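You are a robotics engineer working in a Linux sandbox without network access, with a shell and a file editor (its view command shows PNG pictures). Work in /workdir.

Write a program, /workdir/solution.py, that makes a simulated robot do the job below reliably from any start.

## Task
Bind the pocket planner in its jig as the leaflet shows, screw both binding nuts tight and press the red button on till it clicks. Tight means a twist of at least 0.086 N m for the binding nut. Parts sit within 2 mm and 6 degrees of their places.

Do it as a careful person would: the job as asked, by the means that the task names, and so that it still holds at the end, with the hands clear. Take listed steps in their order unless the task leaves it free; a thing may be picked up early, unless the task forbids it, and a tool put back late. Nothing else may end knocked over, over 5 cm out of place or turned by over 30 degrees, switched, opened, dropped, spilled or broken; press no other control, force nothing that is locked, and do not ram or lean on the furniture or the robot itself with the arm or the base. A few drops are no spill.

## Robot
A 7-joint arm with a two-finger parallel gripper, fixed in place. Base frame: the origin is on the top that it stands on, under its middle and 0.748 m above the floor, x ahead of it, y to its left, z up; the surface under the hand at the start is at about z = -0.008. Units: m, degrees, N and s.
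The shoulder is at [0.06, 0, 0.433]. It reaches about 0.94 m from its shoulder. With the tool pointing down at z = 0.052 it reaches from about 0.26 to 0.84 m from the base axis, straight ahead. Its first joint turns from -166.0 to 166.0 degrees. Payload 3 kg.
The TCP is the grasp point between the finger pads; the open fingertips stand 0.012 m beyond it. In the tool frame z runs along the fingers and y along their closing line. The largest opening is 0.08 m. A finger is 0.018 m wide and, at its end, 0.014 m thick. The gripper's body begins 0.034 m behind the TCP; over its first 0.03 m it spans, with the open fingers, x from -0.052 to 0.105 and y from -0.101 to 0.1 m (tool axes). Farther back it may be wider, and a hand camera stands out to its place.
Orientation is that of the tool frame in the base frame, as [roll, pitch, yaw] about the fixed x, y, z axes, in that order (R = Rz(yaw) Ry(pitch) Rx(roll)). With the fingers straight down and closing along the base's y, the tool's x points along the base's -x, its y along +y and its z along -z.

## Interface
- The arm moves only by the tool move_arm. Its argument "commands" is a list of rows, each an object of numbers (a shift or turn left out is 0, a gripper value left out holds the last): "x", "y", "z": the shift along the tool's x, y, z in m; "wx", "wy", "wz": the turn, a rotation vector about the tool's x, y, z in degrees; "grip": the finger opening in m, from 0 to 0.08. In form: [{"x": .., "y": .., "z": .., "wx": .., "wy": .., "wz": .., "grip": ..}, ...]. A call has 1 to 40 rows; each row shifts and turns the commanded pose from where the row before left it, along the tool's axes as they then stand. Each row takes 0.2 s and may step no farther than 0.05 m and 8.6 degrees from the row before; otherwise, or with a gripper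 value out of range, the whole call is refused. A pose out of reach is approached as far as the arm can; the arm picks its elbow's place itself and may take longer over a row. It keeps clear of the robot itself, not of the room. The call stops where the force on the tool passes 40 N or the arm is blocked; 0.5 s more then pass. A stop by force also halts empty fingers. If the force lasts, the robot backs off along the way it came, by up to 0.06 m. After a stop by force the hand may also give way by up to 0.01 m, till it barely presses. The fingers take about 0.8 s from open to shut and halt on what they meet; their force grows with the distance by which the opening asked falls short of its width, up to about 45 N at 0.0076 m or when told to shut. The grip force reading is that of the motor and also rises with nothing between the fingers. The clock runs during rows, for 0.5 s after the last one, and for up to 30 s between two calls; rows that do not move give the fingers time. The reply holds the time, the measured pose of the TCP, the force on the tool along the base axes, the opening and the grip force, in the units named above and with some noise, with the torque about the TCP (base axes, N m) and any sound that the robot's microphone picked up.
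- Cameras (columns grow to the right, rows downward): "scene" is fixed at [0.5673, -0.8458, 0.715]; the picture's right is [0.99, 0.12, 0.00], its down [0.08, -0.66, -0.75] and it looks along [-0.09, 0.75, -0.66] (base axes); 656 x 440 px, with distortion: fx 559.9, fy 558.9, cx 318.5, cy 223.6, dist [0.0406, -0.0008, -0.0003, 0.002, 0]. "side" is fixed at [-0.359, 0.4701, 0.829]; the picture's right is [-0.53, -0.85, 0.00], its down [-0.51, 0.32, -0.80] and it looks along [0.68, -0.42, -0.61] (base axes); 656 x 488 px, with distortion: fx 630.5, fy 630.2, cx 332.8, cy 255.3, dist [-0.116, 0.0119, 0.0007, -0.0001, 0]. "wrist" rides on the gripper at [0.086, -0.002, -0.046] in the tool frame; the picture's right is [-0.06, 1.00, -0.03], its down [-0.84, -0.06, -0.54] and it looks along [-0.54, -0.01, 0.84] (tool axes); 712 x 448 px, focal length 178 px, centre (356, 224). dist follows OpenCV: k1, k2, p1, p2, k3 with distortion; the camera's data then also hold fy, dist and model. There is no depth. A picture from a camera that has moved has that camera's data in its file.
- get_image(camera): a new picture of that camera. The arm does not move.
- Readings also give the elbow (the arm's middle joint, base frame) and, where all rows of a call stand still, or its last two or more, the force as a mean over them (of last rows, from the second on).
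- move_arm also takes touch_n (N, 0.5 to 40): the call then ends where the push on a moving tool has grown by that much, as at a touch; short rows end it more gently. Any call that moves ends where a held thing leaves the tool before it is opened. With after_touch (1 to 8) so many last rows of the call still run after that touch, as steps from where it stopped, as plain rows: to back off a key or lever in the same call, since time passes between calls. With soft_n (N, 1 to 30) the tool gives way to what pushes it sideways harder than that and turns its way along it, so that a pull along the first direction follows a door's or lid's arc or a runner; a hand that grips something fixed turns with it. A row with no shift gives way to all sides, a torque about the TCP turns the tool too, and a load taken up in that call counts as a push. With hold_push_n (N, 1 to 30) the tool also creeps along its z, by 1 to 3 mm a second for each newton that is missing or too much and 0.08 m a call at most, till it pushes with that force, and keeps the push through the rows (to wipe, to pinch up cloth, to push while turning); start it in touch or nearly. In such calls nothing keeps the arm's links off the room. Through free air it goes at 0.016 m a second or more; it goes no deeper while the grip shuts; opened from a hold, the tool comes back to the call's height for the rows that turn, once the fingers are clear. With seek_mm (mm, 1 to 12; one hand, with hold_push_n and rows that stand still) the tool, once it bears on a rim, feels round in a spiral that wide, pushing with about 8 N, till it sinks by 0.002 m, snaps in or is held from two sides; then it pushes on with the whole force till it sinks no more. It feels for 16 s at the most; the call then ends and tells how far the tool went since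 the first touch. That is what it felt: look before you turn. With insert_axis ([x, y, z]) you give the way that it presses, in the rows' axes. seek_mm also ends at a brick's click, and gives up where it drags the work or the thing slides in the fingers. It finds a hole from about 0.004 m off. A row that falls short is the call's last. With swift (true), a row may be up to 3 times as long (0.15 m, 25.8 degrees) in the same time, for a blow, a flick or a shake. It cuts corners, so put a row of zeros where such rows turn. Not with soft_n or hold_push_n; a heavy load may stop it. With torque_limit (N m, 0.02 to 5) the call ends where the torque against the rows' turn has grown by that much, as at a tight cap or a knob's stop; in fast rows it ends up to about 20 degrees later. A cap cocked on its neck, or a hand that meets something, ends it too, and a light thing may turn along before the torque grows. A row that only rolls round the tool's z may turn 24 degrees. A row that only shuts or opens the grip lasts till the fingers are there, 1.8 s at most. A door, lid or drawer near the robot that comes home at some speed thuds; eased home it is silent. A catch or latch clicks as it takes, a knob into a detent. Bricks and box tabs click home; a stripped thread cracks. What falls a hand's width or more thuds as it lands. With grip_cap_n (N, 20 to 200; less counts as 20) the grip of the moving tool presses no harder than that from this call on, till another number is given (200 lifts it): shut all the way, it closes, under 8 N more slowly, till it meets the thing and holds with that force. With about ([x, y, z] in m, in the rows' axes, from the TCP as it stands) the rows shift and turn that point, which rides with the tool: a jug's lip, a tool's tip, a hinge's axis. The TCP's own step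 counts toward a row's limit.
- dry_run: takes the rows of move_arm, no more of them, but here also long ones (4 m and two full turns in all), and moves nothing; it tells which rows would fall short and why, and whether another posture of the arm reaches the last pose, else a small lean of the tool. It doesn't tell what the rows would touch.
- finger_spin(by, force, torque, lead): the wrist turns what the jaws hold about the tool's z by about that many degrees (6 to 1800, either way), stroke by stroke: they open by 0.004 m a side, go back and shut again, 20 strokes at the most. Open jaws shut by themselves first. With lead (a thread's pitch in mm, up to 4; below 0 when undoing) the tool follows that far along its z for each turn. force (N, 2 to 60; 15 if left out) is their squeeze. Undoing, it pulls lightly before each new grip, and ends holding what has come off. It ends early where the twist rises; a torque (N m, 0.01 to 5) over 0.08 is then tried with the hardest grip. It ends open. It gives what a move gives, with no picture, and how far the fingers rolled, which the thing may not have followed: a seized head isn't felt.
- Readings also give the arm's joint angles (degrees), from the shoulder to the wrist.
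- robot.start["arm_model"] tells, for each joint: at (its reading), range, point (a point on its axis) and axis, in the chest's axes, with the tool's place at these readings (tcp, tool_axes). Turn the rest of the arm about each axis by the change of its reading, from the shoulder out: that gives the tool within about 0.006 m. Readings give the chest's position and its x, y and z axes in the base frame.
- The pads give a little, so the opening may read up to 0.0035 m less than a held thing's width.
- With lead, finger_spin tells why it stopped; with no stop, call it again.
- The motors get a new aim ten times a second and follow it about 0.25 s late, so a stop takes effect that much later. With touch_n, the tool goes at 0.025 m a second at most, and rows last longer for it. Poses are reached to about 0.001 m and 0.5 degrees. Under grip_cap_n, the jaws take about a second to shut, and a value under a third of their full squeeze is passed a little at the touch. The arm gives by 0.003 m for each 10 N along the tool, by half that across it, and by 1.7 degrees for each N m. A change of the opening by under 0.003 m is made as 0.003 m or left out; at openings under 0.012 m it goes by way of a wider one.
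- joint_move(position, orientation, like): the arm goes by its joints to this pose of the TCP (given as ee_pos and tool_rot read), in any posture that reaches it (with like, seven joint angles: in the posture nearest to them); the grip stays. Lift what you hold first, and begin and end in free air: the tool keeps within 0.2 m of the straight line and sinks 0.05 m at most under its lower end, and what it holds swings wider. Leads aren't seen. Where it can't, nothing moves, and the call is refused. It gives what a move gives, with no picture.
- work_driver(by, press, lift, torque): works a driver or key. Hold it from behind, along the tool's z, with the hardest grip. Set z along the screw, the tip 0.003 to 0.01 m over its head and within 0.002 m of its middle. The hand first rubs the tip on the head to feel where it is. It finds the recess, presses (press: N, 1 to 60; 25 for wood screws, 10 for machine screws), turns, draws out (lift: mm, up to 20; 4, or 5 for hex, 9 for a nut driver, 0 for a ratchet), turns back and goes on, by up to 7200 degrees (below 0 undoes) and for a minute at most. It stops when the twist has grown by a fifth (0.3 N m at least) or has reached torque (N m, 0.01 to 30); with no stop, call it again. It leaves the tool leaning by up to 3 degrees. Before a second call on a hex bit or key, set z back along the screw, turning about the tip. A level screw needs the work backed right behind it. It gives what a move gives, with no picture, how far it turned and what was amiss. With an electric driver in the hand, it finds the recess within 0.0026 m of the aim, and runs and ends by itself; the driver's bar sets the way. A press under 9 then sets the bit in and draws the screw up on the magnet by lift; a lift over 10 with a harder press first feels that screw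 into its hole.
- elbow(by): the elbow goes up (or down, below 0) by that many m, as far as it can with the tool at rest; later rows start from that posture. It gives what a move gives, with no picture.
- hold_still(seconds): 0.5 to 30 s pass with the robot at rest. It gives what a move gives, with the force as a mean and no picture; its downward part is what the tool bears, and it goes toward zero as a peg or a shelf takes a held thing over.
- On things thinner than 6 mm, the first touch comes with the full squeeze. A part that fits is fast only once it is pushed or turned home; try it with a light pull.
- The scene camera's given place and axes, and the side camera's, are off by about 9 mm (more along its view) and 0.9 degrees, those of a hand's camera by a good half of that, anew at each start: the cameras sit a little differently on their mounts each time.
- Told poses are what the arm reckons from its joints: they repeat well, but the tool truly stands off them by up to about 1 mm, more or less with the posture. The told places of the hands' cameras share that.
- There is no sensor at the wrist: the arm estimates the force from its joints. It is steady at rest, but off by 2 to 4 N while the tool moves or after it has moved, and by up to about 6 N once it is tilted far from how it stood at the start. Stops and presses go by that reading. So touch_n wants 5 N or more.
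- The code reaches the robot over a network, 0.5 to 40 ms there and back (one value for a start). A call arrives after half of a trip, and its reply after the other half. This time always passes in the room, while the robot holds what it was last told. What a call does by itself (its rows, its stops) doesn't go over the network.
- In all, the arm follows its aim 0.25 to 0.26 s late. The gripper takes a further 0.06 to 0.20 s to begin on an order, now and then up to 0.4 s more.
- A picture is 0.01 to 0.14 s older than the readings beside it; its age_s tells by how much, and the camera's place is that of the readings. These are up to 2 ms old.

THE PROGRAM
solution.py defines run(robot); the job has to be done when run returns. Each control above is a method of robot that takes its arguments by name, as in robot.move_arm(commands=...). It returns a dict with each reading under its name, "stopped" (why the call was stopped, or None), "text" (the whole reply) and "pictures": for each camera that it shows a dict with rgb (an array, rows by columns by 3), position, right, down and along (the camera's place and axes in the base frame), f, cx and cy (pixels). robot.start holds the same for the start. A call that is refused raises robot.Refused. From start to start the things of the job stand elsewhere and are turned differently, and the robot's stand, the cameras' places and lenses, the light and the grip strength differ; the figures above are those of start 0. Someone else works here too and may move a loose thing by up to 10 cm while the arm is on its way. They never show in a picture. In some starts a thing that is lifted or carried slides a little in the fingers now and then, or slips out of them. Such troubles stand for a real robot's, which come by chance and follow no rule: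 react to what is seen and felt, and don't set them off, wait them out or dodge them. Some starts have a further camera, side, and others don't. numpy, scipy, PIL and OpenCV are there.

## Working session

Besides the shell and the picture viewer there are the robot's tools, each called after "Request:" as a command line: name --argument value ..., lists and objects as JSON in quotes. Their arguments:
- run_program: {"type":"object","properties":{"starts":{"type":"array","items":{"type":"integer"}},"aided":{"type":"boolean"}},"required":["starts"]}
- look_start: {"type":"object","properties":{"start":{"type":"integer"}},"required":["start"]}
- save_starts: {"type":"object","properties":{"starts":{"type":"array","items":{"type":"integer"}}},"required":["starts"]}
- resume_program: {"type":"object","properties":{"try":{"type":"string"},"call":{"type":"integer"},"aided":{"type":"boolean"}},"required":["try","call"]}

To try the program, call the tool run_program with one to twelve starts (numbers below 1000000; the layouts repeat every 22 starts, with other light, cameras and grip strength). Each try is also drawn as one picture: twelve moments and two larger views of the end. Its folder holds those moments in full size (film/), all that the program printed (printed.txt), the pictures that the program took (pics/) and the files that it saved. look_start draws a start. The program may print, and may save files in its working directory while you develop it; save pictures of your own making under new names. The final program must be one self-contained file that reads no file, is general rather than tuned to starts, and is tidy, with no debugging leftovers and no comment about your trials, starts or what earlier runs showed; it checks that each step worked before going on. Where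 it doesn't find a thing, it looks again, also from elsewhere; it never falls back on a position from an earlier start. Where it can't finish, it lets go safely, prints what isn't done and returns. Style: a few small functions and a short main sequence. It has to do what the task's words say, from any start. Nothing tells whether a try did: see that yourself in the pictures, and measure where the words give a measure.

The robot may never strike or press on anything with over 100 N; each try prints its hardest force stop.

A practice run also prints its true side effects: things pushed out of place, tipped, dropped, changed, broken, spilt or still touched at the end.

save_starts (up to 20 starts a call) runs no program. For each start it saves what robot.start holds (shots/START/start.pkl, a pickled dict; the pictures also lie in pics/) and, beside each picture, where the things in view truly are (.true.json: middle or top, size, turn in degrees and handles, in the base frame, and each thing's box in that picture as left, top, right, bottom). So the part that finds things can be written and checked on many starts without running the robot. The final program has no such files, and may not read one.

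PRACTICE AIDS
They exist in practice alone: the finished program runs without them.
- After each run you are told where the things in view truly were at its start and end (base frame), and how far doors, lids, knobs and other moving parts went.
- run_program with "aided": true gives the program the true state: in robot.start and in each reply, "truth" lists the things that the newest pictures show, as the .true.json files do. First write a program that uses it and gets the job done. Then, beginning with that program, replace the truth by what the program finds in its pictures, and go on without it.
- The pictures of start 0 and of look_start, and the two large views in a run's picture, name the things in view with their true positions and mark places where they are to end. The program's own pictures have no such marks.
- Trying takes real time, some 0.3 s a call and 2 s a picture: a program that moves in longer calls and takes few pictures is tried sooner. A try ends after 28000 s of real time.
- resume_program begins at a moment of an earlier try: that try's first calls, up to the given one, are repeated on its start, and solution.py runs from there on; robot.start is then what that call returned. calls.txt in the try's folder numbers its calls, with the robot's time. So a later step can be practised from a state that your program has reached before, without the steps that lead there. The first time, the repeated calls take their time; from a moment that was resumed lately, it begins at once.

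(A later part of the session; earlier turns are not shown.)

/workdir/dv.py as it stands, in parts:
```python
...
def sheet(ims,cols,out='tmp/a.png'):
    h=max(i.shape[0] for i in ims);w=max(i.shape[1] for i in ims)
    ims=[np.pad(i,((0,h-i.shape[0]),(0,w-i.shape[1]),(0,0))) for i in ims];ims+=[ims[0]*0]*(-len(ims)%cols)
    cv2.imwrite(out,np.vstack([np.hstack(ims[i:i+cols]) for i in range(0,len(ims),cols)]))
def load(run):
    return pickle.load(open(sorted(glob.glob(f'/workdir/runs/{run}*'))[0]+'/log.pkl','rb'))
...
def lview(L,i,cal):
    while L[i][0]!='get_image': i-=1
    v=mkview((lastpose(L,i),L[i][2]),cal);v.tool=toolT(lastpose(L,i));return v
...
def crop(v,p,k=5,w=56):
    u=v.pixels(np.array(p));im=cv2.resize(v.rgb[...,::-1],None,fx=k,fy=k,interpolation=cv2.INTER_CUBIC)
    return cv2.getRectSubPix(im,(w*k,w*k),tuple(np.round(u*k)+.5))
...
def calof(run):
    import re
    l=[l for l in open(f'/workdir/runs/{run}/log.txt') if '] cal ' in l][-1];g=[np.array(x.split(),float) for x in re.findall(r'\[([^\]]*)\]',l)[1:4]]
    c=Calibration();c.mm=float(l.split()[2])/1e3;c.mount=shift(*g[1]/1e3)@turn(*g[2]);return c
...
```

Request:
run_program --starts '[110,111,112,113,114,115,116,117,118,119,120,121]' --aided true

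```text
start 110: the program ran to its end; ended at 1277 s after 600 calls; force stops 0; side effects: none; picture: runs/038_start110/film.png
truly, at the start (base frame, m): binding jig middle [0.551, -0.026, 0.008], turned 133.0 degrees; back cover middle [0.308, -0.072, 0.025], turned 53.0 degrees; page block middle [0.742, -0.358, 0.011], turned 9.0 degrees; pink divider middle [0.805, -0.227, 0.009], turned 124.0 degrees; page block middle [0.387, 0.143, 0.011], turned -52.0 degrees; purple divider middle [0.721, -0.189, 0.009], turned 145.0 degrees; page block middle [0.457, 0.074, 0.011], turned -54.0 degrees; green divider middle [0.646, -0.144, 0.009], turned 151.0 degrees; page block middle [0.32, 0.198, 0.011], turned -53.0 degrees; yellow divider middle [0.654, -0.32, 0.009], turned 175.0 degrees; page block middle [0.214, 0.089, 0.011], turned -51.0 degrees; orange divider middle [0.573, -0.269, 0.009], turned 143.0 degrees; front cover middle [0.282, 0.034, 0.012], turned 122.0 degrees; binding nut middle [0.403, -0.189, 0.005], turned 105.0 degrees; binding nut middle [0.479, -0.206, 0.005], turned 70.0 degrees; cover button middle [0.435, -0.199, 0.004], turned 132.0 degrees
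truly, at the end (base frame, m): binding jig middle [0.552, -0.026, 0.008], turned 132.0 degrees; back cover middle [0.552, -0.025, 0.04], turned -47.0 degrees; page block middle [0.552, -0.025, 0.04], turned -47.0 degrees; pink divider middle [0.549, -0.028, 0.027], turned -47.0 degrees; page block middle [0.552, -0.025, 0.029], turned -47.0 degrees; purple divider middle [0.549, -0.028, 0.032], turned -47.0 degrees; page block middle [0.552, -0.025, 0.024], turned -47.0 degrees; green divider middle [0.549, -0.027, 0.037], turned -47.0 degrees; page block middle [0.552, -0.025, 0.035], turned -47.0 degrees; yellow divider middle [0.549, -0.027, 0.043], turned -47.0 degrees; page block middle [0.551, -0.025, 0.046], turned -47.0 degrees; orange divider middle [0.549, -0.027, 0.048], turned -47.0 degrees; front cover middle [0.552, -0.025, 0.052], turned -47.0 degrees; binding nut middle [0.561, 0.009, 0.057], turned -25.0 degrees; binding nut middle [0.517, -0.031, 0.057], turned 99.0 degrees; cover button middle [0.56, -0.033, 0.057], turned -65.0 degrees
The planner is bound.

start 111: the program ran to its end; ended at 1382 s after 659 calls; force stops 1, the hardest at 40 N; side effects: none; picture: runs/038_start111/film.png
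truly, at the start (base frame, m): binding jig middle [0.524, -0.124, 0.011], turned 130.0 degrees; back cover middle [0.264, -0.076, 0.027], turned 119.0 degrees; page block middle [0.34, 0.17, 0.012], turned 114.0 degrees; pink divider middle [0.568, -0.367, 0.01], turned -51.0 degrees; page block middle [0.384, 0.092, 0.012], turned 117.0 degrees; purple divider middle [0.508, -0.302, 0.01], turned 132.0 degrees; page block middle [0.629, -0.431, 0.012], turned -53.0 degrees; green divider middle [0.672, -0.285, 0.01], turned -67.0 degrees; page block middle [0.227, 0.094, 0.012], turned 121.0 degrees; yellow divider middle [0.622, -0.212, 0.01], turned -73.0 degrees; page block middle [0.438, 0.028, 0.012], turned 122.0 degrees; orange divider middle [0.732, -0.347, 0.01], turned -72.0 degrees; front cover middle [0.271, 0.022, 0.013], turned -54.0 degrees; binding nut middle [0.336, -0.189, 0.007], turned -145.0 degrees; binding nut middle [0.372, -0.254, 0.007], turned 0.0 degrees; cover button middle [0.401, -0.275, 0.006], turned -33.0 degrees
truly, at the end (base frame, m): binding jig middle [0.523, -0.124, 0.011], turned 130.0 degrees; back cover middle [0.523, -0.124, 0.044], turned -49.0 degrees; page block middle [0.523, -0.124, 0.045], turned -50.0 degrees; pink divider middle [0.52, -0.128, 0.03], turned -50.0 degrees; page block middle [0.523, -0.124, 0.033], turned -50.0 degrees; purple divider middle [0.52, -0.127, 0.036], turned -50.0 degrees; page block middle [0.523, -0.124, 0.039], turned -50.0 degrees; green divider middle [0.52, -0.127, 0.042], turned -50.0 degrees; page block middle [0.523, -0.124, 0.05], turned -50.0 degrees; yellow divider middle [0.52, -0.127, 0.048], turned -50.0 degrees; page block middle [0.523, -0.125, 0.028], turned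 -50.0 degrees; orange divider middle [0.52, -0.127, 0.053], turned -50.0 degrees; front cover middle [0.523, -0.123, 0.057], turned -49.0 degrees; binding nut middle [0.487, -0.13, 0.063], turned -113.0 degrees; binding nut middle [0.534, -0.089, 0.063], turned 71.0 degrees; cover button middle [0.531, -0.133, 0.062], turned 146.0 degrees
page block: the page block is not seen in the fingers
The planner is bound.

start 112: the program ran to its end; ended at 1756 s after 857 calls; force stops 0; side effects: none; picture: runs/038_start112/film.png
truly, at the start (base frame, m): binding jig middle [0.47, 0.03, 0.012], turned -139.0 degrees; back cover middle [0.467, 0.334, 0.027], turned -121.0 degrees; page block middle [0.721, 0.276, 0.012], turned -141.0 degrees; pink divider middle [0.336, -0.148, 0.01], turned -106.0 degrees; page block middle [0.193, -0.192, 0.012], turned 81.0 degrees; purple divider middle [0.237, -0.035, 0.01], turned -105.0 degrees; page block middle [0.59, 0.179, 0.012], turned -146.0 degrees; green divider middle [0.219, -0.109, 0.01], turned 80.0 degrees; page block middle [0.651, 0.227, 0.012], turned 30.0 degrees; yellow divider middle [0.362, -0.076, 0.01], turned -109.0 degrees; page block middle [0.578, 0.327, 0.012], turned 25.0 degrees; orange divider middle [0.316, -0.227, 0.01], turned -115.0 degrees; front cover middle [0.64, 0.379, 0.013], turned 22.0 degrees; binding nut middle [0.383, 0.166, 0.008], turned 2.0 degrees; binding nut middle [0.301, 0.139, 0.008], turned 143.0 degrees; cover button middle [0.345, 0.168, 0.007], turned 74.0 degrees
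truly, at the end (base frame, m): binding jig middle [0.47, 0.03, 0.012], turned -139.0 degrees; back cover middle [0.47, 0.03, 0.047], turned -139.0 degrees; page block middle [0.471, 0.03, 0.047], turned -138.0 degrees; pink divider middle [0.467, 0.034, 0.033], turned -139.0 degrees; page block middle [0.471, 0.03, 0.053], turned -138.0 degrees; purple divider middle [0.468, 0.033, 0.039], turned -138.0 degrees; page block middle [0.47, 0.03, 0.03], turned -139.0 degrees; green divider middle [0.468, 0.033, 0.044], turned -139.0 degrees; page block middle [0.47, 0.03, 0.036], turned -139.0 degrees; yellow divider middle [0.468, 0.033, 0.05], turned -138.0 degrees; page block middle [0.471, 0.03, 0.041], turned -139.0 degrees; orange divider middle [0.468, 0.033, 0.056], turned -139.0 degrees; front cover middle [0.471, 0.03, 0.06], turned -138.0 degrees; binding nut middle [0.506, 0.019, 0.066], turned -112.0 degrees; binding nut middle [0.464, 0.067, 0.066], turned -157.0 degrees; cover button middle [0.461, 0.021, 0.065], turned -90.0 degrees
page block: the arm fell short
page block: it slipped out of the fingers
front cover: it slipped out of the fingers
front cover: it slipped out of the fingers
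The planner is bound.

start 113: the program ran to its end; ended at 1500 s after 712 calls; force stops 0; side effects: none; picture: runs/038_start113/film.png
truly, at the start (base frame, m): binding jig middle [0.387, 0.348, 0.016], turned 3.0 degrees; back cover middle [0.25, 0.186, 0.031], turned 161.0 degrees; page block middle [0.064, 0.397, 0.018], turned -14.0 degrees; pink divider middle [0.531, 0.233, 0.017], turned -175.0 degrees; page block middle [0.152, 0.393, 0.018], turned 163.0 degrees; purple divider middle [0.599, 0.381, 0.017], turned 28.0 degrees; page block middle [0.706, 0.251, 0.018], turned 11.0 degrees; green divider middle [0.512, 0.377, 0.017], turned 9.0 degrees; page block middle [0.057, 0.258, 0.018], turned -171.0 degrees; yellow divider middle [0.697, 0.392, 0.017], turned -140.0 degrees; page block middle [0.155, 0.251, 0.018], turned 172.0 degrees; orange divider middle [0.622, 0.243, 0.017], turned -161.0 degrees; front cover middle [0.241, 0.401, 0.019], turned 155.0 degrees; binding nut middle [0.357, 0.185, 0.014], turned -23.0 degrees; binding nut middle [0.406, 0.201, 0.014], turned 7.0 degrees; cover button middle [0.438, 0.184, 0.013], turned -97.0 degrees
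truly, at the end (base frame, m): binding jig middle [0.387, 0.348, 0.016], turned 3.0 degrees; back cover middle [0.386, 0.349, 0.048], turned 3.0 degrees; page block middle [0.386, 0.349, 0.038], turned 3.0 degrees; pink divider middle [0.386, 0.346, 0.035], turned 3.0 degrees; page block middle [0.386, 0.349, 0.032], turned 3.0 degrees; purple divider middle [0.386, 0.345, 0.041], turned 3.0 degrees; page block middle [0.386, 0.349, 0.043], turned 3.0 degrees; green divider middle [0.386, 0.345, 0.046], turned 3.0 degrees; page block middle [0.387, 0.349, 0.054], turned 3.0 degrees; yellow divider middle [0.387, 0.345, 0.052], turned 3.0 degrees; page block middle [0.387, 0.349, 0.049], turned 3.0 degrees; orange divider middle [0.387, 0.345, 0.057], turned 3.0 degrees; front cover middle [0.387, 0.349, 0.061], turned 3.0 degrees; binding nut middle [0.369, 0.318, 0.066], turned -163.0 degrees; binding nut middle [0.366, 0.378, 0.066], turned -159.0 degrees; cover button middle [0.398, 0.349, 0.065], turned 83.0 degrees
pink divider: it slipped out of the fingers
yellow divider: it slipped out of the fingers
yellow divider: it slipped out of the fingers
The planner is bound.

start 114: the program ran to its end; ended at 1601 s after 799 calls; force stops 0; side effects: none; picture: runs/038_start114/film.png
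truly, at the start (base frame, m): binding jig middle [0.451, 0.393, 0.008], turned 5.0 degrees; back cover middle [0.328, 0.251, 0.028], turned -84.0 degrees; page block middle [0.125, 0.4, 0.008], turned 16.0 degrees; pink divider middle [0.602, 0.411, 0.007], turned -180.0 degrees; page block middle [0.14, 0.271, 0.008], turned 6.0 degrees; purple divider middle [0.624, 0.266, 0.007], turned -9.0 degrees; page block middle [0.298, 0.417, 0.008], turned 12.0 degrees; green divider middle [0.704, 0.284, 0.007], turned -6.0 degrees; page block middle [0.789, 0.299, 0.008], turned 8.0 degrees; yellow divider middle [0.773, 0.431, 0.007], turned -176.0 degrees; page block middle [0.226, 0.274, 0.008], turned -175.0 degrees; orange divider middle [0.691, 0.421, 0.007], turned -167.0 degrees; front cover middle [0.213, 0.406, 0.009], turned -2.0 degrees; binding nut middle [0.422, 0.23, 0.004], turned -16.0 degrees; binding nut middle [0.551, 0.246, -0.004], turned 129.0 degrees; cover button middle [0.495, 0.213, 0.003], turned -151.0 degrees
truly, at the end (base frame, m): binding jig middle [0.451, 0.393, 0.008], turned 5.0 degrees; back cover middle [0.451, 0.393, 0.041], turned 5.0 degrees; page block middle [0.451, 0.393, 0.036], turned 5.0 degrees; pink divider middle [0.451, 0.389, 0.028], turned 5.0 degrees; page block middle [0.451, 0.393, 0.048], turned 5.0 degrees; purple divider middle [0.451, 0.388, 0.033], turned 5.0 degrees; page block middle [0.45, 0.393, 0.025], turned 5.0 degrees; green divider middle [0.451, 0.388, 0.039], turned 5.0 degrees; page block middle [0.451, 0.393, 0.042], turned 5.0 degrees; yellow divider middle [0.452, 0.389, 0.045], turned 5.0 degrees; page block middle [0.451, 0.393, 0.031], turned 5.0 degrees; orange divider middle [0.451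, 0.388, 0.051], turned 5.0 degrees; front cover middle [0.451, 0.393, 0.055], turned 5.0 degrees; binding nut middle [0.428, 0.422, 0.06], turned -56.0 degrees; binding nut middle [0.434, 0.36, 0.06], turned -85.0 degrees; cover button middle [0.463, 0.394, 0.059], turned 35.0 degrees
binding nut: the fingers missed the binding nut
The planner is bound.

start 115: the program ran to its end; ended at 1366 s after 663 calls; force stops 0; side effects: none; picture: runs/038_start115/film.png
truly, at the start (base frame, m): binding jig middle [0.334, -0.434, 0.011], turned -103.0 degrees; back cover middle [0.244, -0.27, 0.031], turned 95.0 degrees; page block middle [0.218, -0.762, 0.011], turned 115.0 degrees; pink divider middle [0.194, -0.596, 0.01], turned 92.0 degrees; page block middle [0.377, -0.172, 0.011], turned 88.0 degrees; purple divider middle [0.327, -0.579, 0.01], turned -104.0 degrees; page block middle [0.382, -0.259, 0.011], turned 104.0 degrees; green divider middle [0.204, -0.677, 0.01], turned 107.0 degrees; page block middle [0.228, -0.101, 0.011], turned 99.0 degrees; yellow divider middle [0.34, -0.665, 0.01], turned -92.0 degrees; page block middle [0.364, -0.087, 0.011], turned 98.0 degrees; orange divider middle [0.346, -0.754, 0.01], turned 102.0 degrees; front cover middle [0.238, -0.189, 0.013], turned 106.0 degrees; binding nut middle [0.152, -0.365, 0.007], turned -30.0 degrees; binding nut middle [0.171, -0.395, 0.007], turned 171.0 degrees; cover button middle [0.148, -0.444, 0.006], turned -173.0 degrees
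truly, at the end (base frame, m): binding jig middle [0.334, -0.434, 0.011], turned -103.0 degrees; back cover middle [0.335, -0.435, 0.045], turned -103.0 degrees; page block middle [0.334, -0.435, 0.04], turned -103.0 degrees; pink divider middle [0.331, -0.434, 0.031], turned -103.0 degrees; page block middle [0.335, -0.435, 0.034], turned -103.0 degrees; purple divider middle [0.331, -0.434, 0.037], turned -103.0 degrees; page block middle [0.335, -0.435, 0.028], turned -103.0 degrees; green divider middle [0.33, -0.434, 0.043], turned -103.0 degrees; page block middle [0.334, -0.435, 0.051], turned -103.0 degrees; yellow divider middle [0.33, -0.434, 0.049], turned -103.0 degrees; page block middle [0.335, -0.435, 0.046], turned -103.0 degrees; orange divider middle [0.33, -0.434, 0.054], turned -103.0 degrees; front cover middle [0.334, -0.434, 0.059], turned -103.0 degrees; binding nut middle [0.308, -0.409, 0.064], turned -9.0 degrees; binding nut middle [0.37, -0.423, 0.064], turned -7.0 degrees; cover button middle [0.331, -0.447, 0.063], turned -1.0 degrees
page block: it slipped out of the fingers
page block: it slipped out of the fingers
binding nut: it slipped out of the fingers
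The planner is bound.

start 116: the program ran to its end; ended at 1640 s after 852 calls; force stops 0; side effects: none; picture: runs/038_start116/film.png
truly, at the start (base frame, m): binding jig middle [0.262, 0.355, 0.009], turned -89.0 degrees; back cover middle [0.171, 0.498, 0.03], turned -156.0 degrees; page block middle [0.286, 0.695, 0.012], turned 115.0 degrees; pink divider middle [0.345, 0.115, 0.011], turned -79.0 degrees; page block middle [0.213, 0.018, 0.012], turned -100.0 degrees; purple divider middle [0.192, 0.191, 0.011], turned -91.0 degrees; page block middle [0.307, 0.52, 0.012], turned -82.0 degrees; green divider middle [0.203, 0.108, 0.011], turned 82.0 degrees; page block middle [0.142, 0.678, 0.012], turned -96.0 degrees; yellow divider middle [0.355, 0.024, 0.011], turned -88.0 degrees; page block middle [0.148, 0.591, 0.012], turned -73.0 degrees; orange divider middle [0.332, 0.209, 0.011], turned -90.0 degrees; front cover middle [0.29, 0.611, 0.013], turned -79.0 degrees; binding nut middle [0.107, 0.378, 0.007], turned -114.0 degrees; binding nut middle [0.126, 0.293, 0.007], turned 173.0 degrees; cover button middle [0.107, 0.341, 0.006], turned -158.0 degrees
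truly, at the end (base frame, m): binding jig middle [0.263, 0.355, 0.009], turned -89.0 degrees; back cover middle [0.263, 0.355, 0.041], turned -89.0 degrees; page block middle [0.263, 0.355, 0.036], turned -89.0 degrees; pink divider middle [0.259, 0.355, 0.028], turned -89.0 degrees; page block middle [0.264, 0.356, 0.047], turned -88.0 degrees; purple divider middle [0.259, 0.355, 0.033], turned -89.0 degrees; page block middle [0.263, 0.355, 0.025], turned -89.0 degrees; green divider middle [0.26, 0.355, 0.039], turned -89.0 degrees; page block middle [0.264, 0.355, 0.041], turned -89.0 degrees; yellow divider middle [0.259, 0.355, 0.044], turned -88.0 degrees; page block middle [0.264, 0.355, 0.031], turned -89.0 degrees; orange divider middle [0.26, 0.355, 0.049], turned -88.0 degrees; front cover middle [0.264, 0.356, 0.053], turned -88.0 degrees; binding nut middle [0.292, 0.374, 0.058], turned -48.0 degrees; binding nut middle [0.234, 0.373, 0.058], turned -10.0 degrees; cover button middle [0.264, 0.344, 0.058], turned -168.0 degrees
front cover: it slipped out of the fingers
front cover: the front cover can't be taken
The planner is bound.

start 117: the program ran to its end; ended at 162 s after 65 calls; force stops 0; side effects: none; picture: runs/038_start117/film.png
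truly, at the start (base frame, m): binding jig middle [0.533, -0.07, 0.011], turned -56.0 degrees; back cover middle [0.317, -0.105, 0.026], turned 166.0 degrees; page block middle [0.673, -0.405, 0.012], turned -55.0 degrees; pink divider middle [0.649, -0.198, 0.011], turned 123.0 degrees; page block middle [0.369, 0.102, 0.012], turned -54.0 degrees; purple divider middle [0.61, -0.35, 0.011], turned -39.0 degrees; page block middle [0.44, 0.049, 0.012], turned 140.0 degrees; green divider middle [0.552, -0.291, 0.011], turned -39.0 degrees; page block middle [0.225, 0.055, 0.012], turned 140.0 degrees; yellow divider middle [0.706, -0.247, 0.011], turned 130.0 degrees; page block middle [0.289, 0.006, 0.012], turned 134.0 degrees; orange divider middle [0.767, -0.309, 0.011], turned 157.0 degrees; front cover middle [0.306, 0.155, 0.014], turned -47.0 degrees; binding nut middle [0.389, -0.138, 0.009], turned -22.0 degrees; binding nut middle [0.449, -0.186, 0.009], turned -131.0 degrees; cover button middle [0.403, -0.175, 0.008], turned 134.0 degrees
truly, at the end (base frame, m): binding jig middle [0.533, -0.07, 0.011], turned -56.0 degrees; back cover middle [0.317, -0.105, 0.026], turned 166.0 degrees; page block middle [0.673, -0.405, 0.012], turned -55.0 degrees; pink divider middle [0.649, -0.198, 0.011], turned 123.0 degrees; page block middle [0.369, 0.102, 0.012], turned -54.0 degrees; purple divider middle [0.61, -0.35, 0.011], turned -39.0 degrees; page block middle [0.44, 0.049, 0.012], turned 140.0 degrees; green divider middle [0.552, -0.291, 0.011], turned -39.0 degrees; page block middle [0.225, 0.055, 0.012], turned 140.0 degrees; yellow divider middle [0.706, -0.247, 0.011], turned 130.0 degrees; page block middle [0.289, 0.006, 0.012], turned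 134.0 degrees; orange divider middle [0.767, -0.309, 0.011], turned 157.0 degrees; front cover middle [0.306, 0.155, 0.014], turned -47.0 degrees; binding nut middle [0.389, -0.138, 0.009], turned -22.0 degrees; binding nut middle [0.449, -0.186, 0.009], turned -131.0 degrees; cover button middle [0.403, -0.175, 0.008], turned 134.0 degrees
Stopped, because the leaflet and the sheets could not be made out. Not done: the whole job

start 118: the program ran to its end; ended at 1301 s after 625 calls; force stops 0; side effects: none; picture: runs/038_start118/film.png
truly, at the start (base frame, m): binding jig middle [0.358, -0.243, 0.015], turned -97.0 degrees; back cover middle [0.243, -0.081, 0.035], turned -136.0 degrees; page block middle [0.386, 0.081, 0.016], turned 102.0 degrees; pink divider middle [0.204, -0.468, 0.015], turned -88.0 degrees; page block middle [0.376, -0.001, 0.016], turned 100.0 degrees; purple divider middle [0.347, -0.459, 0.015], turned -97.0 degrees; page block middle [0.369, -0.091, 0.016], turned 82.0 degrees; green divider middle [0.343, -0.549, 0.015], turned 107.0 degrees; page block middle [0.218, -0.549, 0.016], turned 79.0 degrees; yellow divider middle [0.205, -0.379, 0.015], turned -88.0 degrees; page block middle [0.244, 0.018, 0.016], turned -88.0 degrees; orange divider middle [0.338, -0.38, 0.015], turned -80.0 degrees; front cover middle [0.255, 0.092, 0.017], turned -82.0 degrees; binding nut middle [0.152, -0.205, 0.012], turned 84.0 degrees; binding nut middle [0.154, -0.282, 0.012], turned 90.0 degrees; cover button middle [0.177, -0.253, 0.011], turned 112.0 degrees
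truly, at the end (base frame, m): binding jig middle [0.358, -0.243, 0.015], turned -97.0 degrees; back cover middle [0.358, -0.243, 0.047], turned -97.0 degrees; page block middle [0.358, -0.243, 0.042], turned -96.0 degrees; pink divider middle [0.355, -0.243, 0.034], turned -96.0 degrees; page block middle [0.359, -0.243, 0.036], turned -96.0 degrees; purple divider middle [0.354, -0.243, 0.039], turned -96.0 degrees; page block middle [0.358, -0.243, 0.031], turned -96.0 degrees; green divider middle [0.354, -0.243, 0.045], turned -96.0 degrees; page block middle [0.359, -0.243, 0.047], turned -96.0 degrees; yellow divider middle [0.354, -0.243, 0.05], turned -96.0 degrees; page block middle [0.358, -0.243, 0.053], turned -96.0 degrees; orange divider middle [0.354, -0.242, 0.056], turned -97.0 degrees; front cover middle [0.357, -0.243, 0.059], turned -96.0 degrees; binding nut middle [0.39, -0.228, 0.065], turned 126.0 degrees; binding nut middle [0.331, -0.221, 0.065], turned -106.0 degrees; cover button middle [0.356, -0.255, 0.064], turned -86.0 degrees
purple divider: it slipped out of the fingers
green divider: it slipped out of the fingers
The planner is bound.

start 119: the program ran to its end; ended at 1396 s after 638 calls; force stops 0; side effects: none; picture: runs/038_start119/film.png
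truly, at the start (base frame, m): binding jig middle [0.362, 0.383, 0.012], turned 16.0 degrees; back cover middle [0.201, 0.297, 0.032], turned -147.0 degrees; page block middle [0.019, 0.421, 0.015], turned 15.0 degrees; pink divider middle [0.661, 0.475, 0.013], turned -154.0 degrees; page block middle [0.106, 0.425, 0.015], turned 5.0 degrees; purple divider middle [0.517, 0.302, 0.013], turned -164.0 degrees; page block middle [0.187, 0.434, 0.015], turned -167.0 degrees; green divider middle [0.49, 0.44, 0.013], turned -171.0 degrees; page block middle [0.025, 0.283, 0.015], turned -157.0 degrees; yellow divider middle [0.573, 0.453, 0.013], turned -160.0 degrees; page block middle [0.688, 0.34, 0.015], turned 162.0 degrees; orange divider middle [0.609, 0.312, 0.013], turned 160.0 degrees; front cover middle [0.116, 0.289, 0.016], turned 19.0 degrees; binding nut middle [0.33, 0.243, 0.01], turned -111.0 degrees; binding nut middle [0.408, 0.241, 0.01], turned -118.0 degrees; cover button middle [0.361, 0.233, 0.009], turned 73.0 degrees
truly, at the end (base frame, m): binding jig middle [0.362, 0.384, 0.012], turned 16.0 degrees; back cover middle [0.362, 0.385, 0.042], turned 16.0 degrees; page block middle [0.361, 0.384, 0.043], turned 16.0 degrees; pink divider middle [0.362, 0.381, 0.03], turned 16.0 degrees; page block middle [0.361, 0.385, 0.032], turned 16.0 degrees; purple divider middle [0.362, 0.381, 0.035], turned 16.0 degrees; page block middle [0.361, 0.385, 0.027], turned 16.0 degrees; green divider middle [0.362, 0.381, 0.04], turned 16.0 degrees; page block middle [0.361, 0.385, 0.048], turned 16.0 degrees; yellow divider middle [0.362, 0.381, 0.045], turned 16.0 degrees; page block middle [0.361, 0.384, 0.038], turned 16.0 degrees; orange divider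 middle [0.362, 0.381, 0.051], turned 16.0 degrees; front cover middle [0.361, 0.384, 0.054], turned 16.0 degrees; binding nut middle [0.352, 0.353, 0.059], turned 141.0 degrees; binding nut middle [0.337, 0.407, 0.059], turned -22.0 degrees; cover button middle [0.372, 0.387, 0.058], turned 85.0 degrees
The planner is bound.

start 120: the program ran to its end; ended at 1401 s after 699 calls; force stops 0; side effects: none; picture: runs/038_start120/film.png
truly, at the start (base frame, m): binding jig middle [0.471, 0.315, 0.012], turned -2.0 degrees; back cover middle [0.346, 0.139, 0.023], turned -173.0 degrees; page block middle [0.153, 0.385, 0.012], turned -15.0 degrees; pink divider middle [0.806, 0.314, 0.011], turned 174.0 degrees; page block middle [0.795, 0.177, 0.012], turned 152.0 degrees; purple divider middle [0.616, 0.188, 0.011], turned -26.0 degrees; page block middle [0.325, 0.363, 0.012], turned 20.0 degrees; green divider middle [0.631, 0.325, 0.011], turned 27.0 degrees; page block middle [0.131, 0.25, 0.012], turned -178.0 degrees; yellow divider middle [0.722, 0.321, 0.011], turned -179.0 degrees; page block middle [0.221, 0.236, 0.012], turned 171.0 degrees; orange divider middle [0.703, 0.183, 0.011], turned -23.0 degrees; front cover middle [0.236, 0.371, 0.014], turned 178.0 degrees; binding nut middle [0.431, 0.138, 0.009], turned 25.0 degrees; binding nut middle [0.526, 0.13, 0.009], turned 153.0 degrees; cover button middle [0.495, 0.135, 0.008], turned 135.0 degrees
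truly, at the end (base frame, m): binding jig middle [0.47, 0.315, 0.012], turned -1.0 degrees; back cover middle [0.47, 0.315, 0.045], turned -1.0 degrees; page block middle [0.47, 0.315, 0.034], turned -2.0 degrees; pink divider middle [0.47, 0.31, 0.032], turned -2.0 degrees; page block middle [0.47, 0.315, 0.04], turned -2.0 degrees; purple divider middle [0.47, 0.311, 0.037], turned -2.0 degrees; page block middle [0.47, 0.315, 0.029], turned -2.0 degrees; green divider middle [0.47, 0.311, 0.043], turned -2.0 degrees; page block middle [0.47, 0.315, 0.052], turned -2.0 degrees; yellow divider middle [0.47, 0.311, 0.049], turned -2.0 degrees; page block middle [0.47, 0.315, 0.046], turned -2.0 degrees; orange divider middle [0.47, 0.31, 0.055], turned -2.0 degrees; front cover middle [0.47, 0.314, 0.059], turned -2.0 degrees; binding nut middle [0.451, 0.347, 0.064], turned -70.0 degrees; binding nut middle [0.45, 0.284, 0.064], turned 3.0 degrees; cover button middle [0.483, 0.314, 0.063], turned -42.0 degrees
The planner is bound.

start 121: the program ran to its end; ended at 1266 s after 613 calls; force stops 0; side effects: none; picture: runs/038_start121/film.png
truly, at the start (base frame, m): binding jig middle [0.432, -0.097, 0.011], turned -157.0 degrees; back cover middle [0.505, 0.1, 0.03], turned 37.0 degrees; page block middle [0.713, 0.132, 0.011], turned -154.0 degrees; pink divider middle [0.259, -0.264, 0.01], turned -160.0 degrees; page block middle [0.658, 0.073, 0.011], turned -152.0 degrees; purple divider middle [0.321, -0.211, 0.01], turned -155.0 degrees; page block middle [0.598, 0.012, 0.011], turned -139.0 degrees; green divider middle [0.173, -0.16, 0.01], turned 46.0 degrees; page block middle [0.112, -0.218, 0.011], turned 29.0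 degrees; yellow divider middle [0.243, -0.108, 0.01], turned 41.0 degrees; page block middle [0.561, 0.165, 0.011], turned -140.0 degrees; orange divider middle [0.19, -0.316, 0.01], turned 26.0 degrees; front cover middle [0.62, 0.216, 0.012], turned 33.0 degrees; binding nut middle [0.351, 0.078, 0.008], turned 2.0 degrees; binding nut middle [0.321, 0.048, 0.008], turned 88.0 degrees; cover button middle [0.301, 0.01, 0.007], turned -25.0 degrees
truly, at the end (base frame, m): binding jig middle [0.432, -0.097, 0.011], turned -157.0 degrees; back cover middle [0.432, -0.098, 0.044], turned -156.0 degrees; page block middle [0.431, -0.097, 0.044], turned -156.0 degrees; pink divider middle [0.43, -0.093, 0.03], turned -156.0 degrees; page block middle [0.432, -0.097, 0.033], turned -156.0 degrees; purple divider middle [0.43, -0.094, 0.036], turned -156.0 degrees; page block middle [0.432, -0.097, 0.027], turned -156.0 degrees; green divider middle [0.43, -0.094, 0.042], turned -156.0 degrees; page block middle [0.432, -0.097, 0.05], turned -156.0 degrees; yellow divider middle [0.43, -0.094, 0.047], turned -156.0 degrees; page block middle [0.432, -0.097, 0.039], turned -156.0 degrees; orange divider middle [0.43, -0.094, 0.053], turned -156.0 degrees; front cover middle [0.432, -0.098, 0.057], turned -157.0 degrees; binding nut middle [0.437, -0.062, 0.062], turned 76.0 degrees; binding nut middle [0.462, -0.118, 0.062], turned -9.0 degrees; cover button middle [0.42, -0.103, 0.061], turned -71.0 degrees
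The planner is bound.
```

```bash
cd /workdir; cut -c1-420 runs/038_start117/log.txt; cat ev2.sh; cat dv.py | head -70
```

```text
[1] work 13
[7]     jig [ 2.89  7.75 10.69  0.13] 0.9727 0.8804
[12]    STOP move_arm stopped in row 8: the force on the tool changed by as much as was asked; the commanded pose now lies on the row's line, as far along as the tool got [0.5, 1.2, 0.2]
[24] cal 0.9674 [532.82 -69.66  23.3 ] [-3.56  0.62  3.24] [0.15 0.   0.27] [0.98 0.99 0.99 0.96 0.98 0.98 0.05 0.23 0.05 0.13 0.3  0.21]
[34] leaflet 362 (np.float64(-44.93876048391019), np.float64(29.964184284102508), array([-0.07, -0.12,  0.03]))
[34] read 0.18 0.46 [0 1 2 3 4]
[34] stock 12 [('cover', 88, 27, 0.16), ('cover', 95, 72, 0.15), ('page', 96, 100, 0.18), ('page', 92, 58, 0.17), ('page', 95, 100, 0.13), ('page', 98, 100, 0.11), ('page', 94, 100, 0.15), ('pink', 91, 64, 0.15), ('purple', 86, 58, 0.17), ('green', 86, 95, 0.23), ('yellow', 87, 54, 0.13), ('orange', 86, 20, 0.42)] []
[44] leaflet 415 (np.float64(-44.51896142118594), np.float64(29.599993051555188), array([-0.06, -0.12,  0.03]))
[44] read 0.17 0.44 [0 1 2 3 4]
[44] stock 12 [('cover', 94, 83, 0.15), ('cover', 90, 27, 0.16), ('page', 98, 100, 0.11), ('page', 98, 100, 0.17), ('page', 95, 100, 0.13), ('page', 92, 58, 0.17), ('page', 94, 100, 0.15), ('pink', 91, 64, 0.15), ('purple', 86, 60, 0.15), ('green', 89, 93, 0.22), ('yellow', 87, 54, 0.13), ('orange', 86, 20, 0.42)] []
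[54] leaflet 389 (np.float64(-45.05596330938391), np.float64(29.8112437621306), array([ 0.02, -0.12,  0.03]))
[54] read 0.16 0.44 [0 1 2 3 4]
[54] stock 12 [('cover', 92, 100, 0.14), ('cover', 94, 22, 0.17), ('page', 98, 100, 0.11), ('page', 98, 100, 0.17), ('page', 92, 58, 0.17), ('page', 95, 100, 0.13), ('page', 95, 100, 0.12), ('pink', 90, 79, 0.16), ('purple', 85, 66, 0.18), ('green', 86, 100, 0.23), ('yellow', 87, 54, 0.13), ('orange', 86, 20, 0.42)] []
[64] leaflet 406 (np.float64(-44.67960721549579), np.float64(29.179013473494983), array([-0.07, -0.12,  0.03]))
[64] read 0.16 0.44 [0 1 2 3 4]
[64] stock 12 [('cover', 97, 93, 0.17), ('cover', 94, 22, 0.17), ('page', 98, 100, 0.11), ('page', 98, 100, 0.17), ('page', 92, 58, 0.17), ('page', 95, 100, 0.13), ('page', 95, 100, 0.12), ('pink', 90, 79, 0.16), ('purple', 90, 58, 0.17), ('green', 86, 100, 0.23), ('yellow', 89, 54, 0.13), ('orange', 86, 20, 0.42)] []
[66] END @6.3m cpu 1.5m
#!/bin/sh
# ev2.sh RUN [from to]: only the steps in which something special happened
awk -v a=${2:-0} -v b=${3:-99999} '{n=substr($1,2)+0} /^\[/ && n>=a && n<=b' runs/$1/log.txt | sed 's/ @.*//' | grep -E '==|plan|drag|stroke|TROUBLE|blocked|DROP|GIVEUP|tamp|passed|limit' | grep -v 'TROUBLE dropped' | sed -E 's/ +/ /g; s/(side|offset|lean|roll)=//g; s/, /,/g; s/Grasp//; s/[-0-9.]+e-[0-9]+/0/g; s/(r 0\.[0-9][0-9])[0-9]*/\1/; s/r 0\./r/; s/\.[0-9]*//g; s/-0\b/0/g; s/\[ /[/g; s/ \]/]/g; s/ tilt / t/; s/ z / z/' | awk '/==/{if(s&&sp)print s;s=$0;sp=0;next}{x=$0;sub(/^\[[0-9]+\]/,"",x);s=s";"substr(x,1,70)} /drag|TROUBLE|blocked|DROP|GIVEUP|tamp|passed|ROUGH|limit/{sp=1} END{if(sp)print s}'
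"""offline helpers: loads src/*.py into this namespace"""
import glob,pickle,time,sys,json,os
for _f in sorted(glob.glob('/workdir/src/[0-8]*.py')): exec(compile(open(_f).read(),_f,'exec'))
say=print
np.set_printoptions(suppress=True,linewidth=200,precision=3)
def toolT(r):
    T=shift(*r['ee_pos']);T[:3,:3]=Rotation.from_euler('xyz',r['tool_rot'],degrees=True).as_matrix();return T
def hblocks(T,w):
    B=[[(x,s*(w/2+y),z) for x in(-.0095,.0095) for y,z in((0,.012),(.014,.012),(0,-.04),(.028,-.04))] for s in(1,-1)]
    B.append(list(product((-.03,.02),(-.1,.1),(-.033,-.04))))
    return [apply(T,b) for b in B]
def mkview(l,cal): return View(l[1]['pictures']['wrist'],cal,hblocks(toolT(l[0]),l[0]['opening']))
def overlay(v,items,k=2,box=None):
    im=cv2.resize(v.rgb[...,::-1],None,fx=k,fy=k,interpolation=cv2.INTER_CUBIC);U=[]
    for model,pose in items:
        P,Dn,db,nu=model_edges(v,model,pose)
        if not len(P): continue
        _,off,_=find_edges(v,P,Dn,1.5)
        for u,o,d in zip(v.pixels(P),off,db):
            U.append(u);cv2.circle(im,tuple(np.round(((u+.5)*k-.5)*16).astype(int)),12,(0,255,0) if abs(o)<.9+d else (255,0,255),-1,cv2.LINE_AA,4)
    if box:
        c=(np.min(U,0)+np.max(U,0))/2*k if U else np.array(im.shape[1::-1])/2
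        im=cv2.getRectSubPix(im,box,tuple(np.round(c)+.5))
    return im
def sheet(ims,cols,out='tmp/a.png'):
    h=max(i.shape[0] for i in ims);w=max(i.shape[1] for i in ims)
    ims=[np.pad(i,((0,h-i.shape[0]),(0,w-i.shape[1]),(0,0))) for i in ims];ims+=[ims[0]*0]*(-len(ims)%cols)
    cv2.imwrite(out,np.vstack([np.hstack(ims[i:i+cols]) for i in range(0,len(ims),cols)]))
def load(run):
    return pickle.load(open(sorted(glob.glob(f'/workdir/runs/{run}*'))[0]+'/log.pkl','rb'))
def lastpose(L,i):
    while 'ee_pos' not in L[i][2] or L[i][0]=='dry_run': i-=1
    return L[i][2]
def lview(L,i,cal):
    while L[i][0]!='get_image': i-=1
    v=mkview((lastpose(L,i),L[i][2]),cal);v.tool=toolT(lastpose(L,i));return v
def err(a,b):
    d=inv(b)@a; return np.r_[place(d)*1e3,rotvec(d)].round(2)
def state(run):
    st=eval([l for l in open(sorted(glob.glob(f'/workdir/runs/{run}*'))[0]+'/log.txt') if 'STATE' in l][0].split('STATE ')[1])
    c=Calibration();c.mount=np.array(st[3]);c.mm=st[4];return c,np.array(st[0])
def crop(v,p,k=5,w=56):
    u=v.pixels(np.array(p));im=cv2.resize(v.rgb[...,::-1],None,fx=k,fy=k,interpolation=cv2.INTER_CUBIC)
    return cv2.getRectSubPix(im,(w*k,w*k),tuple(np.round(u*k)+.5))
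def calwork(run):
    st=eval([l for l in open(f'/workdir/runs/{run}/log.txt') if '] CAL' in l][0].split('CAL ')[1])
    class A: calibration=Calibration()
    w=Workplace(A);w.jig,w.leaflet,w.seat,A.calibration.mount=map(np.array,st[:4]);A.calibration.mm=st[4];return w
def logidx(run,key): return [int(l[1:l.index(']')]) for l in open(f'/workdir/runs/{run}/log.txt') if l[0]=='[' and key in l]
def dwork(d):
    class A: calibration=Calibration()
    A.calibration.mm,A.calibration.mount=d['mm'],d['mount'];w=Workplace(A);w.jig=d['jig'];return w
def leaf(w,views):
    points = np.vstack([stereo_points(*pair) for pair in zip(views, views[1:])])
    points = points[(points[:, 2] > w.desk + 0.05) & (norm(points - place(w.jig), axis=1) < 0.5)]
    w.leaflet=leaning_plane(points, w.desk);return w.leaflet
def surveyed(run,L=None):
    """Workplace as after take_stock (jig pose re-fitted from the calibration views), and the 9 views"""
    L=L or load(run);run=os.path.basename(sorted(glob.glob(f'/workdir/runs/{run}*'))[0])
    st=eval([l for l in open(f'runs/{run}/log.txt') if '] st ' in l][0].split('] st ')[1])
    c=Calibration();c.mount=np.array(st[3]);c.mm=st[4]
    class A: calibration=c
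    w=Workplace(A);w.jig,w.leaflet=np.array(st[0]),np.array(st[1])
    i=logidx(run,'stock')[0];V=[lview(L,k,c) for k in [k for k in range(i) if L[k][0]=='get_image'][-9:]]
    w.see_jig(V[1]);w.take_stock(V[-3:]);return w,V
def quiet(): globals()['say']=lambda *a:0
def dsurvey(d):
    w=dwork(d);V=[mkview(l,w.arm.calibration) for l in d['cal']+d['over']];leaf(w,V[6:9])
    w.jig=facing(max((fit(V[:2],JIG,g,rise=0) for g in search(V[0],JIG,w.jig,.02,3)),key=quality).pose,w.leaflet)
    assert w.take_stock(V[6:]);return w,V
```

```bash
cd /workdir && tail -n +70 dv.py; cat > tmp/q1.py <<'E'
from dv import *
L=load('038_start117');c=calof('038_start117')
I=[k for k in range(len(L)) if L[k][0]=='get_image'];print(I)
ims=[]
for k in I[-12:]:
    v=lview(L,k,c);ims.append(crop(v,[0.767,-0.309,0.011],k=5,w=56))
sheet(ims,6)
E
PYTHONPATH=$PYTHONPATH:. python3 tmp/q1.py; for s in 111 112 113 114 115 116 118; do echo "## $s"; ./ev2.sh 038_start$s; done
```

```text
    assert w.take_stock(V[6:]);return w,V
def calof(run):
    import re
    l=[l for l in open(f'/workdir/runs/{run}/log.txt') if '] cal ' in l][-1];g=[np.array(x.split(),float) for x in re.findall(r'\[([^\]]*)\]',l)[1:4]]
    c=Calibration();c.mm=float(l.split()[2])/1e3;c.mount=shift(*g[1]/1e3)@turn(*g[2]);return c
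def calls(L,a,b):
    for i in range(a,b):
        n,k,o=L[i]
        if 'ee_pos' in o and n!='dry_run': print(i,n[:5],len(k.get('commands',[])),*[str(o.get(x)).replace(' ','') for x in ('ee_pos','tool_rot','ft_force','wrist_torque','opening')],np.round(o['joint angles']).astype(int),(o.get('stopped') or '')[:60])
[2, 6, 15, 17, 19, 21, 23, 27, 31, 33, 37, 41, 43, 47, 51, 53, 57, 61, 63]
## 111
[72] == page block; plan (-90,0,0,0) 2 r37 t[0 0] z16 ; STOP move_arm stopped in row 4: the force on the tool passed its limi; tamp 1
[235] == green divider; plan (-90,12,0,0) 2 r67 t[0 0] z15 ; tamp 0
[351] == page block; plan (-90,-23,-10,0) 2 r19 t[0 0] z16 ; TROUBLE the page block is not seen in the fingers; STOP move_arm stopped in row 28: the arm was blocked (forearm on some
## 112
[68] == page block; plan (-90,0,0,0) -1 r55 t[0 0] z14 ; tamp 0
[104] == pink divider; plan (-90,-23,0,0) -1 r31 t[0 0] z14 ; tamp 0
[168] == purple divider; plan (-90,42,20,0) 4 r19 t[0 0] z13 ROUGH; drag ((0,0),(0,10),0) to [0 10 0 0 0 0] t[0 0] z14; stroke 30 270; plan (-90,42,20,0) 2 r19 t[0 0] z13 ROUGH; plan (-90,12,0,0) 2 r53 t[0 0] z14 
[238] == page block; plan (-90,-23,-20,4) 2 r61 t[0 0] z14 ; TROUBLE the arm fell short
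[391] == page block; plan (-90,0,0,0) 2 r71 t[0 0] z14 ; TROUBLE it slipped out of the fingers
[531] == front cover; plan (-90,0,0,0) 2 r69 t[0 0] z14 ; TROUBLE it slipped out of the fingers
[555] == front cover; plan (-90,0,0,0) 2 r52 t[0 13] z11 ; TROUBLE it slipped out of the fingers
[581] == front cover; plan (-90,-42,-10,0) 4 r47 t[0 0] z0 ROUGH; drag ((-19,38),(-30,-30),0) to [-31 -31 -13 0 0 0] t[18 -2] z12; stroke 0 150; plan (-90,-23,0,0) 4 r46 t[0 0] z0 ; drag ((0,0),(25,0),0) to [26 0 -1 0 0 0] t[-8 0] z1; stroke 0 180; plan (-90,-23,0,0) 2 r46 t[0 0] z0 
## 113
[106] == pink divider; plan (-90,0,0,0) 2 r52 t[0 0] z17 ; TROUBLE it slipped out of the fingers
[244] == green divider; plan (-90,0,0,0) 2 r59 t[0 0] z17 ; tamp 0
[320] == yellow divider; plan (-90,0,0,0) 2 r74 t[0 0] z17 ; TROUBLE it slipped out of the fingers
[344] == yellow divider; plan (-90,0,0,0) 2 r75 t[0 0] z17 ; TROUBLE it slipped out of the fingers
[368] == yellow divider; plan (-90,-23,-10,-8) 4 r76 t[11 -8] z13 ROUGH; drag ((19,0),(10,10),0) to [9 9 0 -9 -12 0] t[12 -7] z13; stroke 10 300; plan (-90,-42,-20,-8) 2 r76 t[13 -8] z13 ROUGH; plan (-90,0,0,0) 2 r52 t[0 0] z17 
## 114
[109] == page block; plan (-90,0,0,0) 2 r47 t[0 0] z15 ; tamp 0
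[280] == green divider; plan (-90,0,0,0) 2 r70 t[0 0] z15 ; tamp 0
[371] == yellow divider; plan (-90,42,35,0) 4 r81 t[0 0] z14 ROUGH; drag ((0,0),(10,10),0) to [10 10 0 0 0 0] t[0 0] z14; stroke 30 210; plan (-90,42,20,-4) 4 r81 t[0 0] z14 ROUGH; drag ((0,0),(0,15),0) to [0 15 0 0 0 0] t[0 0] z14; stroke 30 180; plan (-90,42,20,-4) 2 r81 t[0 0] z15 ROUGH; plan (-90,0,0,0) 2 r40 t[0 0] z15 
[639] == binding nut; plan 3 30 0 0; TROUBLE the fingers missed the binding nut
## 115
[61] == page block; plan (-90,0,0,0) 2 r41 t[0 0] z15 ; tamp 0
[97] == pink divider; plan (-90,0,0,0) 2 r61 t[0 0] z15 ; tamp 0
[133] == page block; plan (-90,0,0,0) 2 r36 t[0 0] z15 ; TROUBLE it slipped out of the fingers
[269] == page block; plan (-90,0,0,0) 2 r31 t[0 0] z15 ; TROUBLE it slipped out of the fingers
[384] == orange divider; plan (-90,23,10,-4) 4 r80 t[0 0] z16 ; drag ((0,0),(0,0),-20) to [0 0 0 0 0 -16] t[0 0] z16; stroke 20 0; plan (-90,23,10,-4) 2 r80 t[0 0] z15 
[475] == binding nut; plan 1 270 0 0; TROUBLE it slipped out of the fingers
## 116
[153] == purple divider; plan (90,12,0,-4) 2 r23 t[-1 0] z17 ; tamp 0
[402] == front cover; plan (-90,0,0,0) 2 r65 t[-1 -1] z18 ; TROUBLE it slipped out of the fingers
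[424] == front cover; plan (-90,23,10,0) 4 r54 t[-14 0] z12 ; drag ((19,0),(-25,25),0) to [-24 24 5 0 15 0] t[-13 0] z6; stroke 0 150; plan (-90,23,10,4) 4 r54 t[-17 0] z13 ; drag ((19,0),(-20,0),0) to [-19 0 4 0 18 0] t[-16 0] z8; stroke 0 120; plan (-90,12,0,0) 4 r55 t[-14 0] z12 ; drag ((19,0),(-15,15),0) to [-14 14 3 0 15 0] t[-17 0] z8; stroke 0 30; plan (-90,0,0,0) 4 r56 t[-14 0] z14 ; drag ((19,0),(-20,0),0) to [-19 0 5 0 15 0] t[-17 0] z8; stroke 0 -60; plan (-90,0,0,0) 4 r57 t[-14 0] z12 ; drag ((19,0),(-15,15),0) to [-14 14 3 0 15 0] t[-18 0] z8; stroke 0 -60; plan (-90,0,0,0) 4 r57 t[-17 0] z13 ; drag ((19,0),(-15,0),0) to [-14 0 3 0 18 0] t[-16 0] z9; stroke 0 -90; plan (-90,0,0,0) 4 r58 t[-14 0] z12 ; drag ((19,0),(-10,10),0) to [-9 9 1 0 15 0] t[-17 0] z11; stroke 0 -90; plan (-90,0,0,0) 4 r58 t[-17 0] z13 ; drag ((0,0),(-10,0),0) to [-9 0 2 0 18 0] t[-17 0] z10; stroke 0 -90; TROUBLE the front cover can't be taken
[611] == front cover; plan (-90,0,0,0) 4 r58 t[-17 0] z13 ; drag ((0,-38),(-10,-10),0) to [-9 -9 1 0 18 0] t[-17 0] z11; stroke 0 -90; plan (-90,0,0,0) 2 r58 t[-17 0] z13 
## 118
[58] == page block; plan (-90,0,0,0) 2 r32 t[0 0] z16 ; tamp 0
[154] == purple divider; plan (-90,0,0,0) 2 r54 t[0 0] z16 ; TROUBLE it slipped out of the fingers
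[215] == green divider; plan (-90,0,0,0) 2 r61 t[0 0] z16 ; TROUBLE it slipped out of the fingers
[237] == green divider; plan (-90,0,0,0) 2 r42 t[-18 -9] z35 ; tamp 0
```

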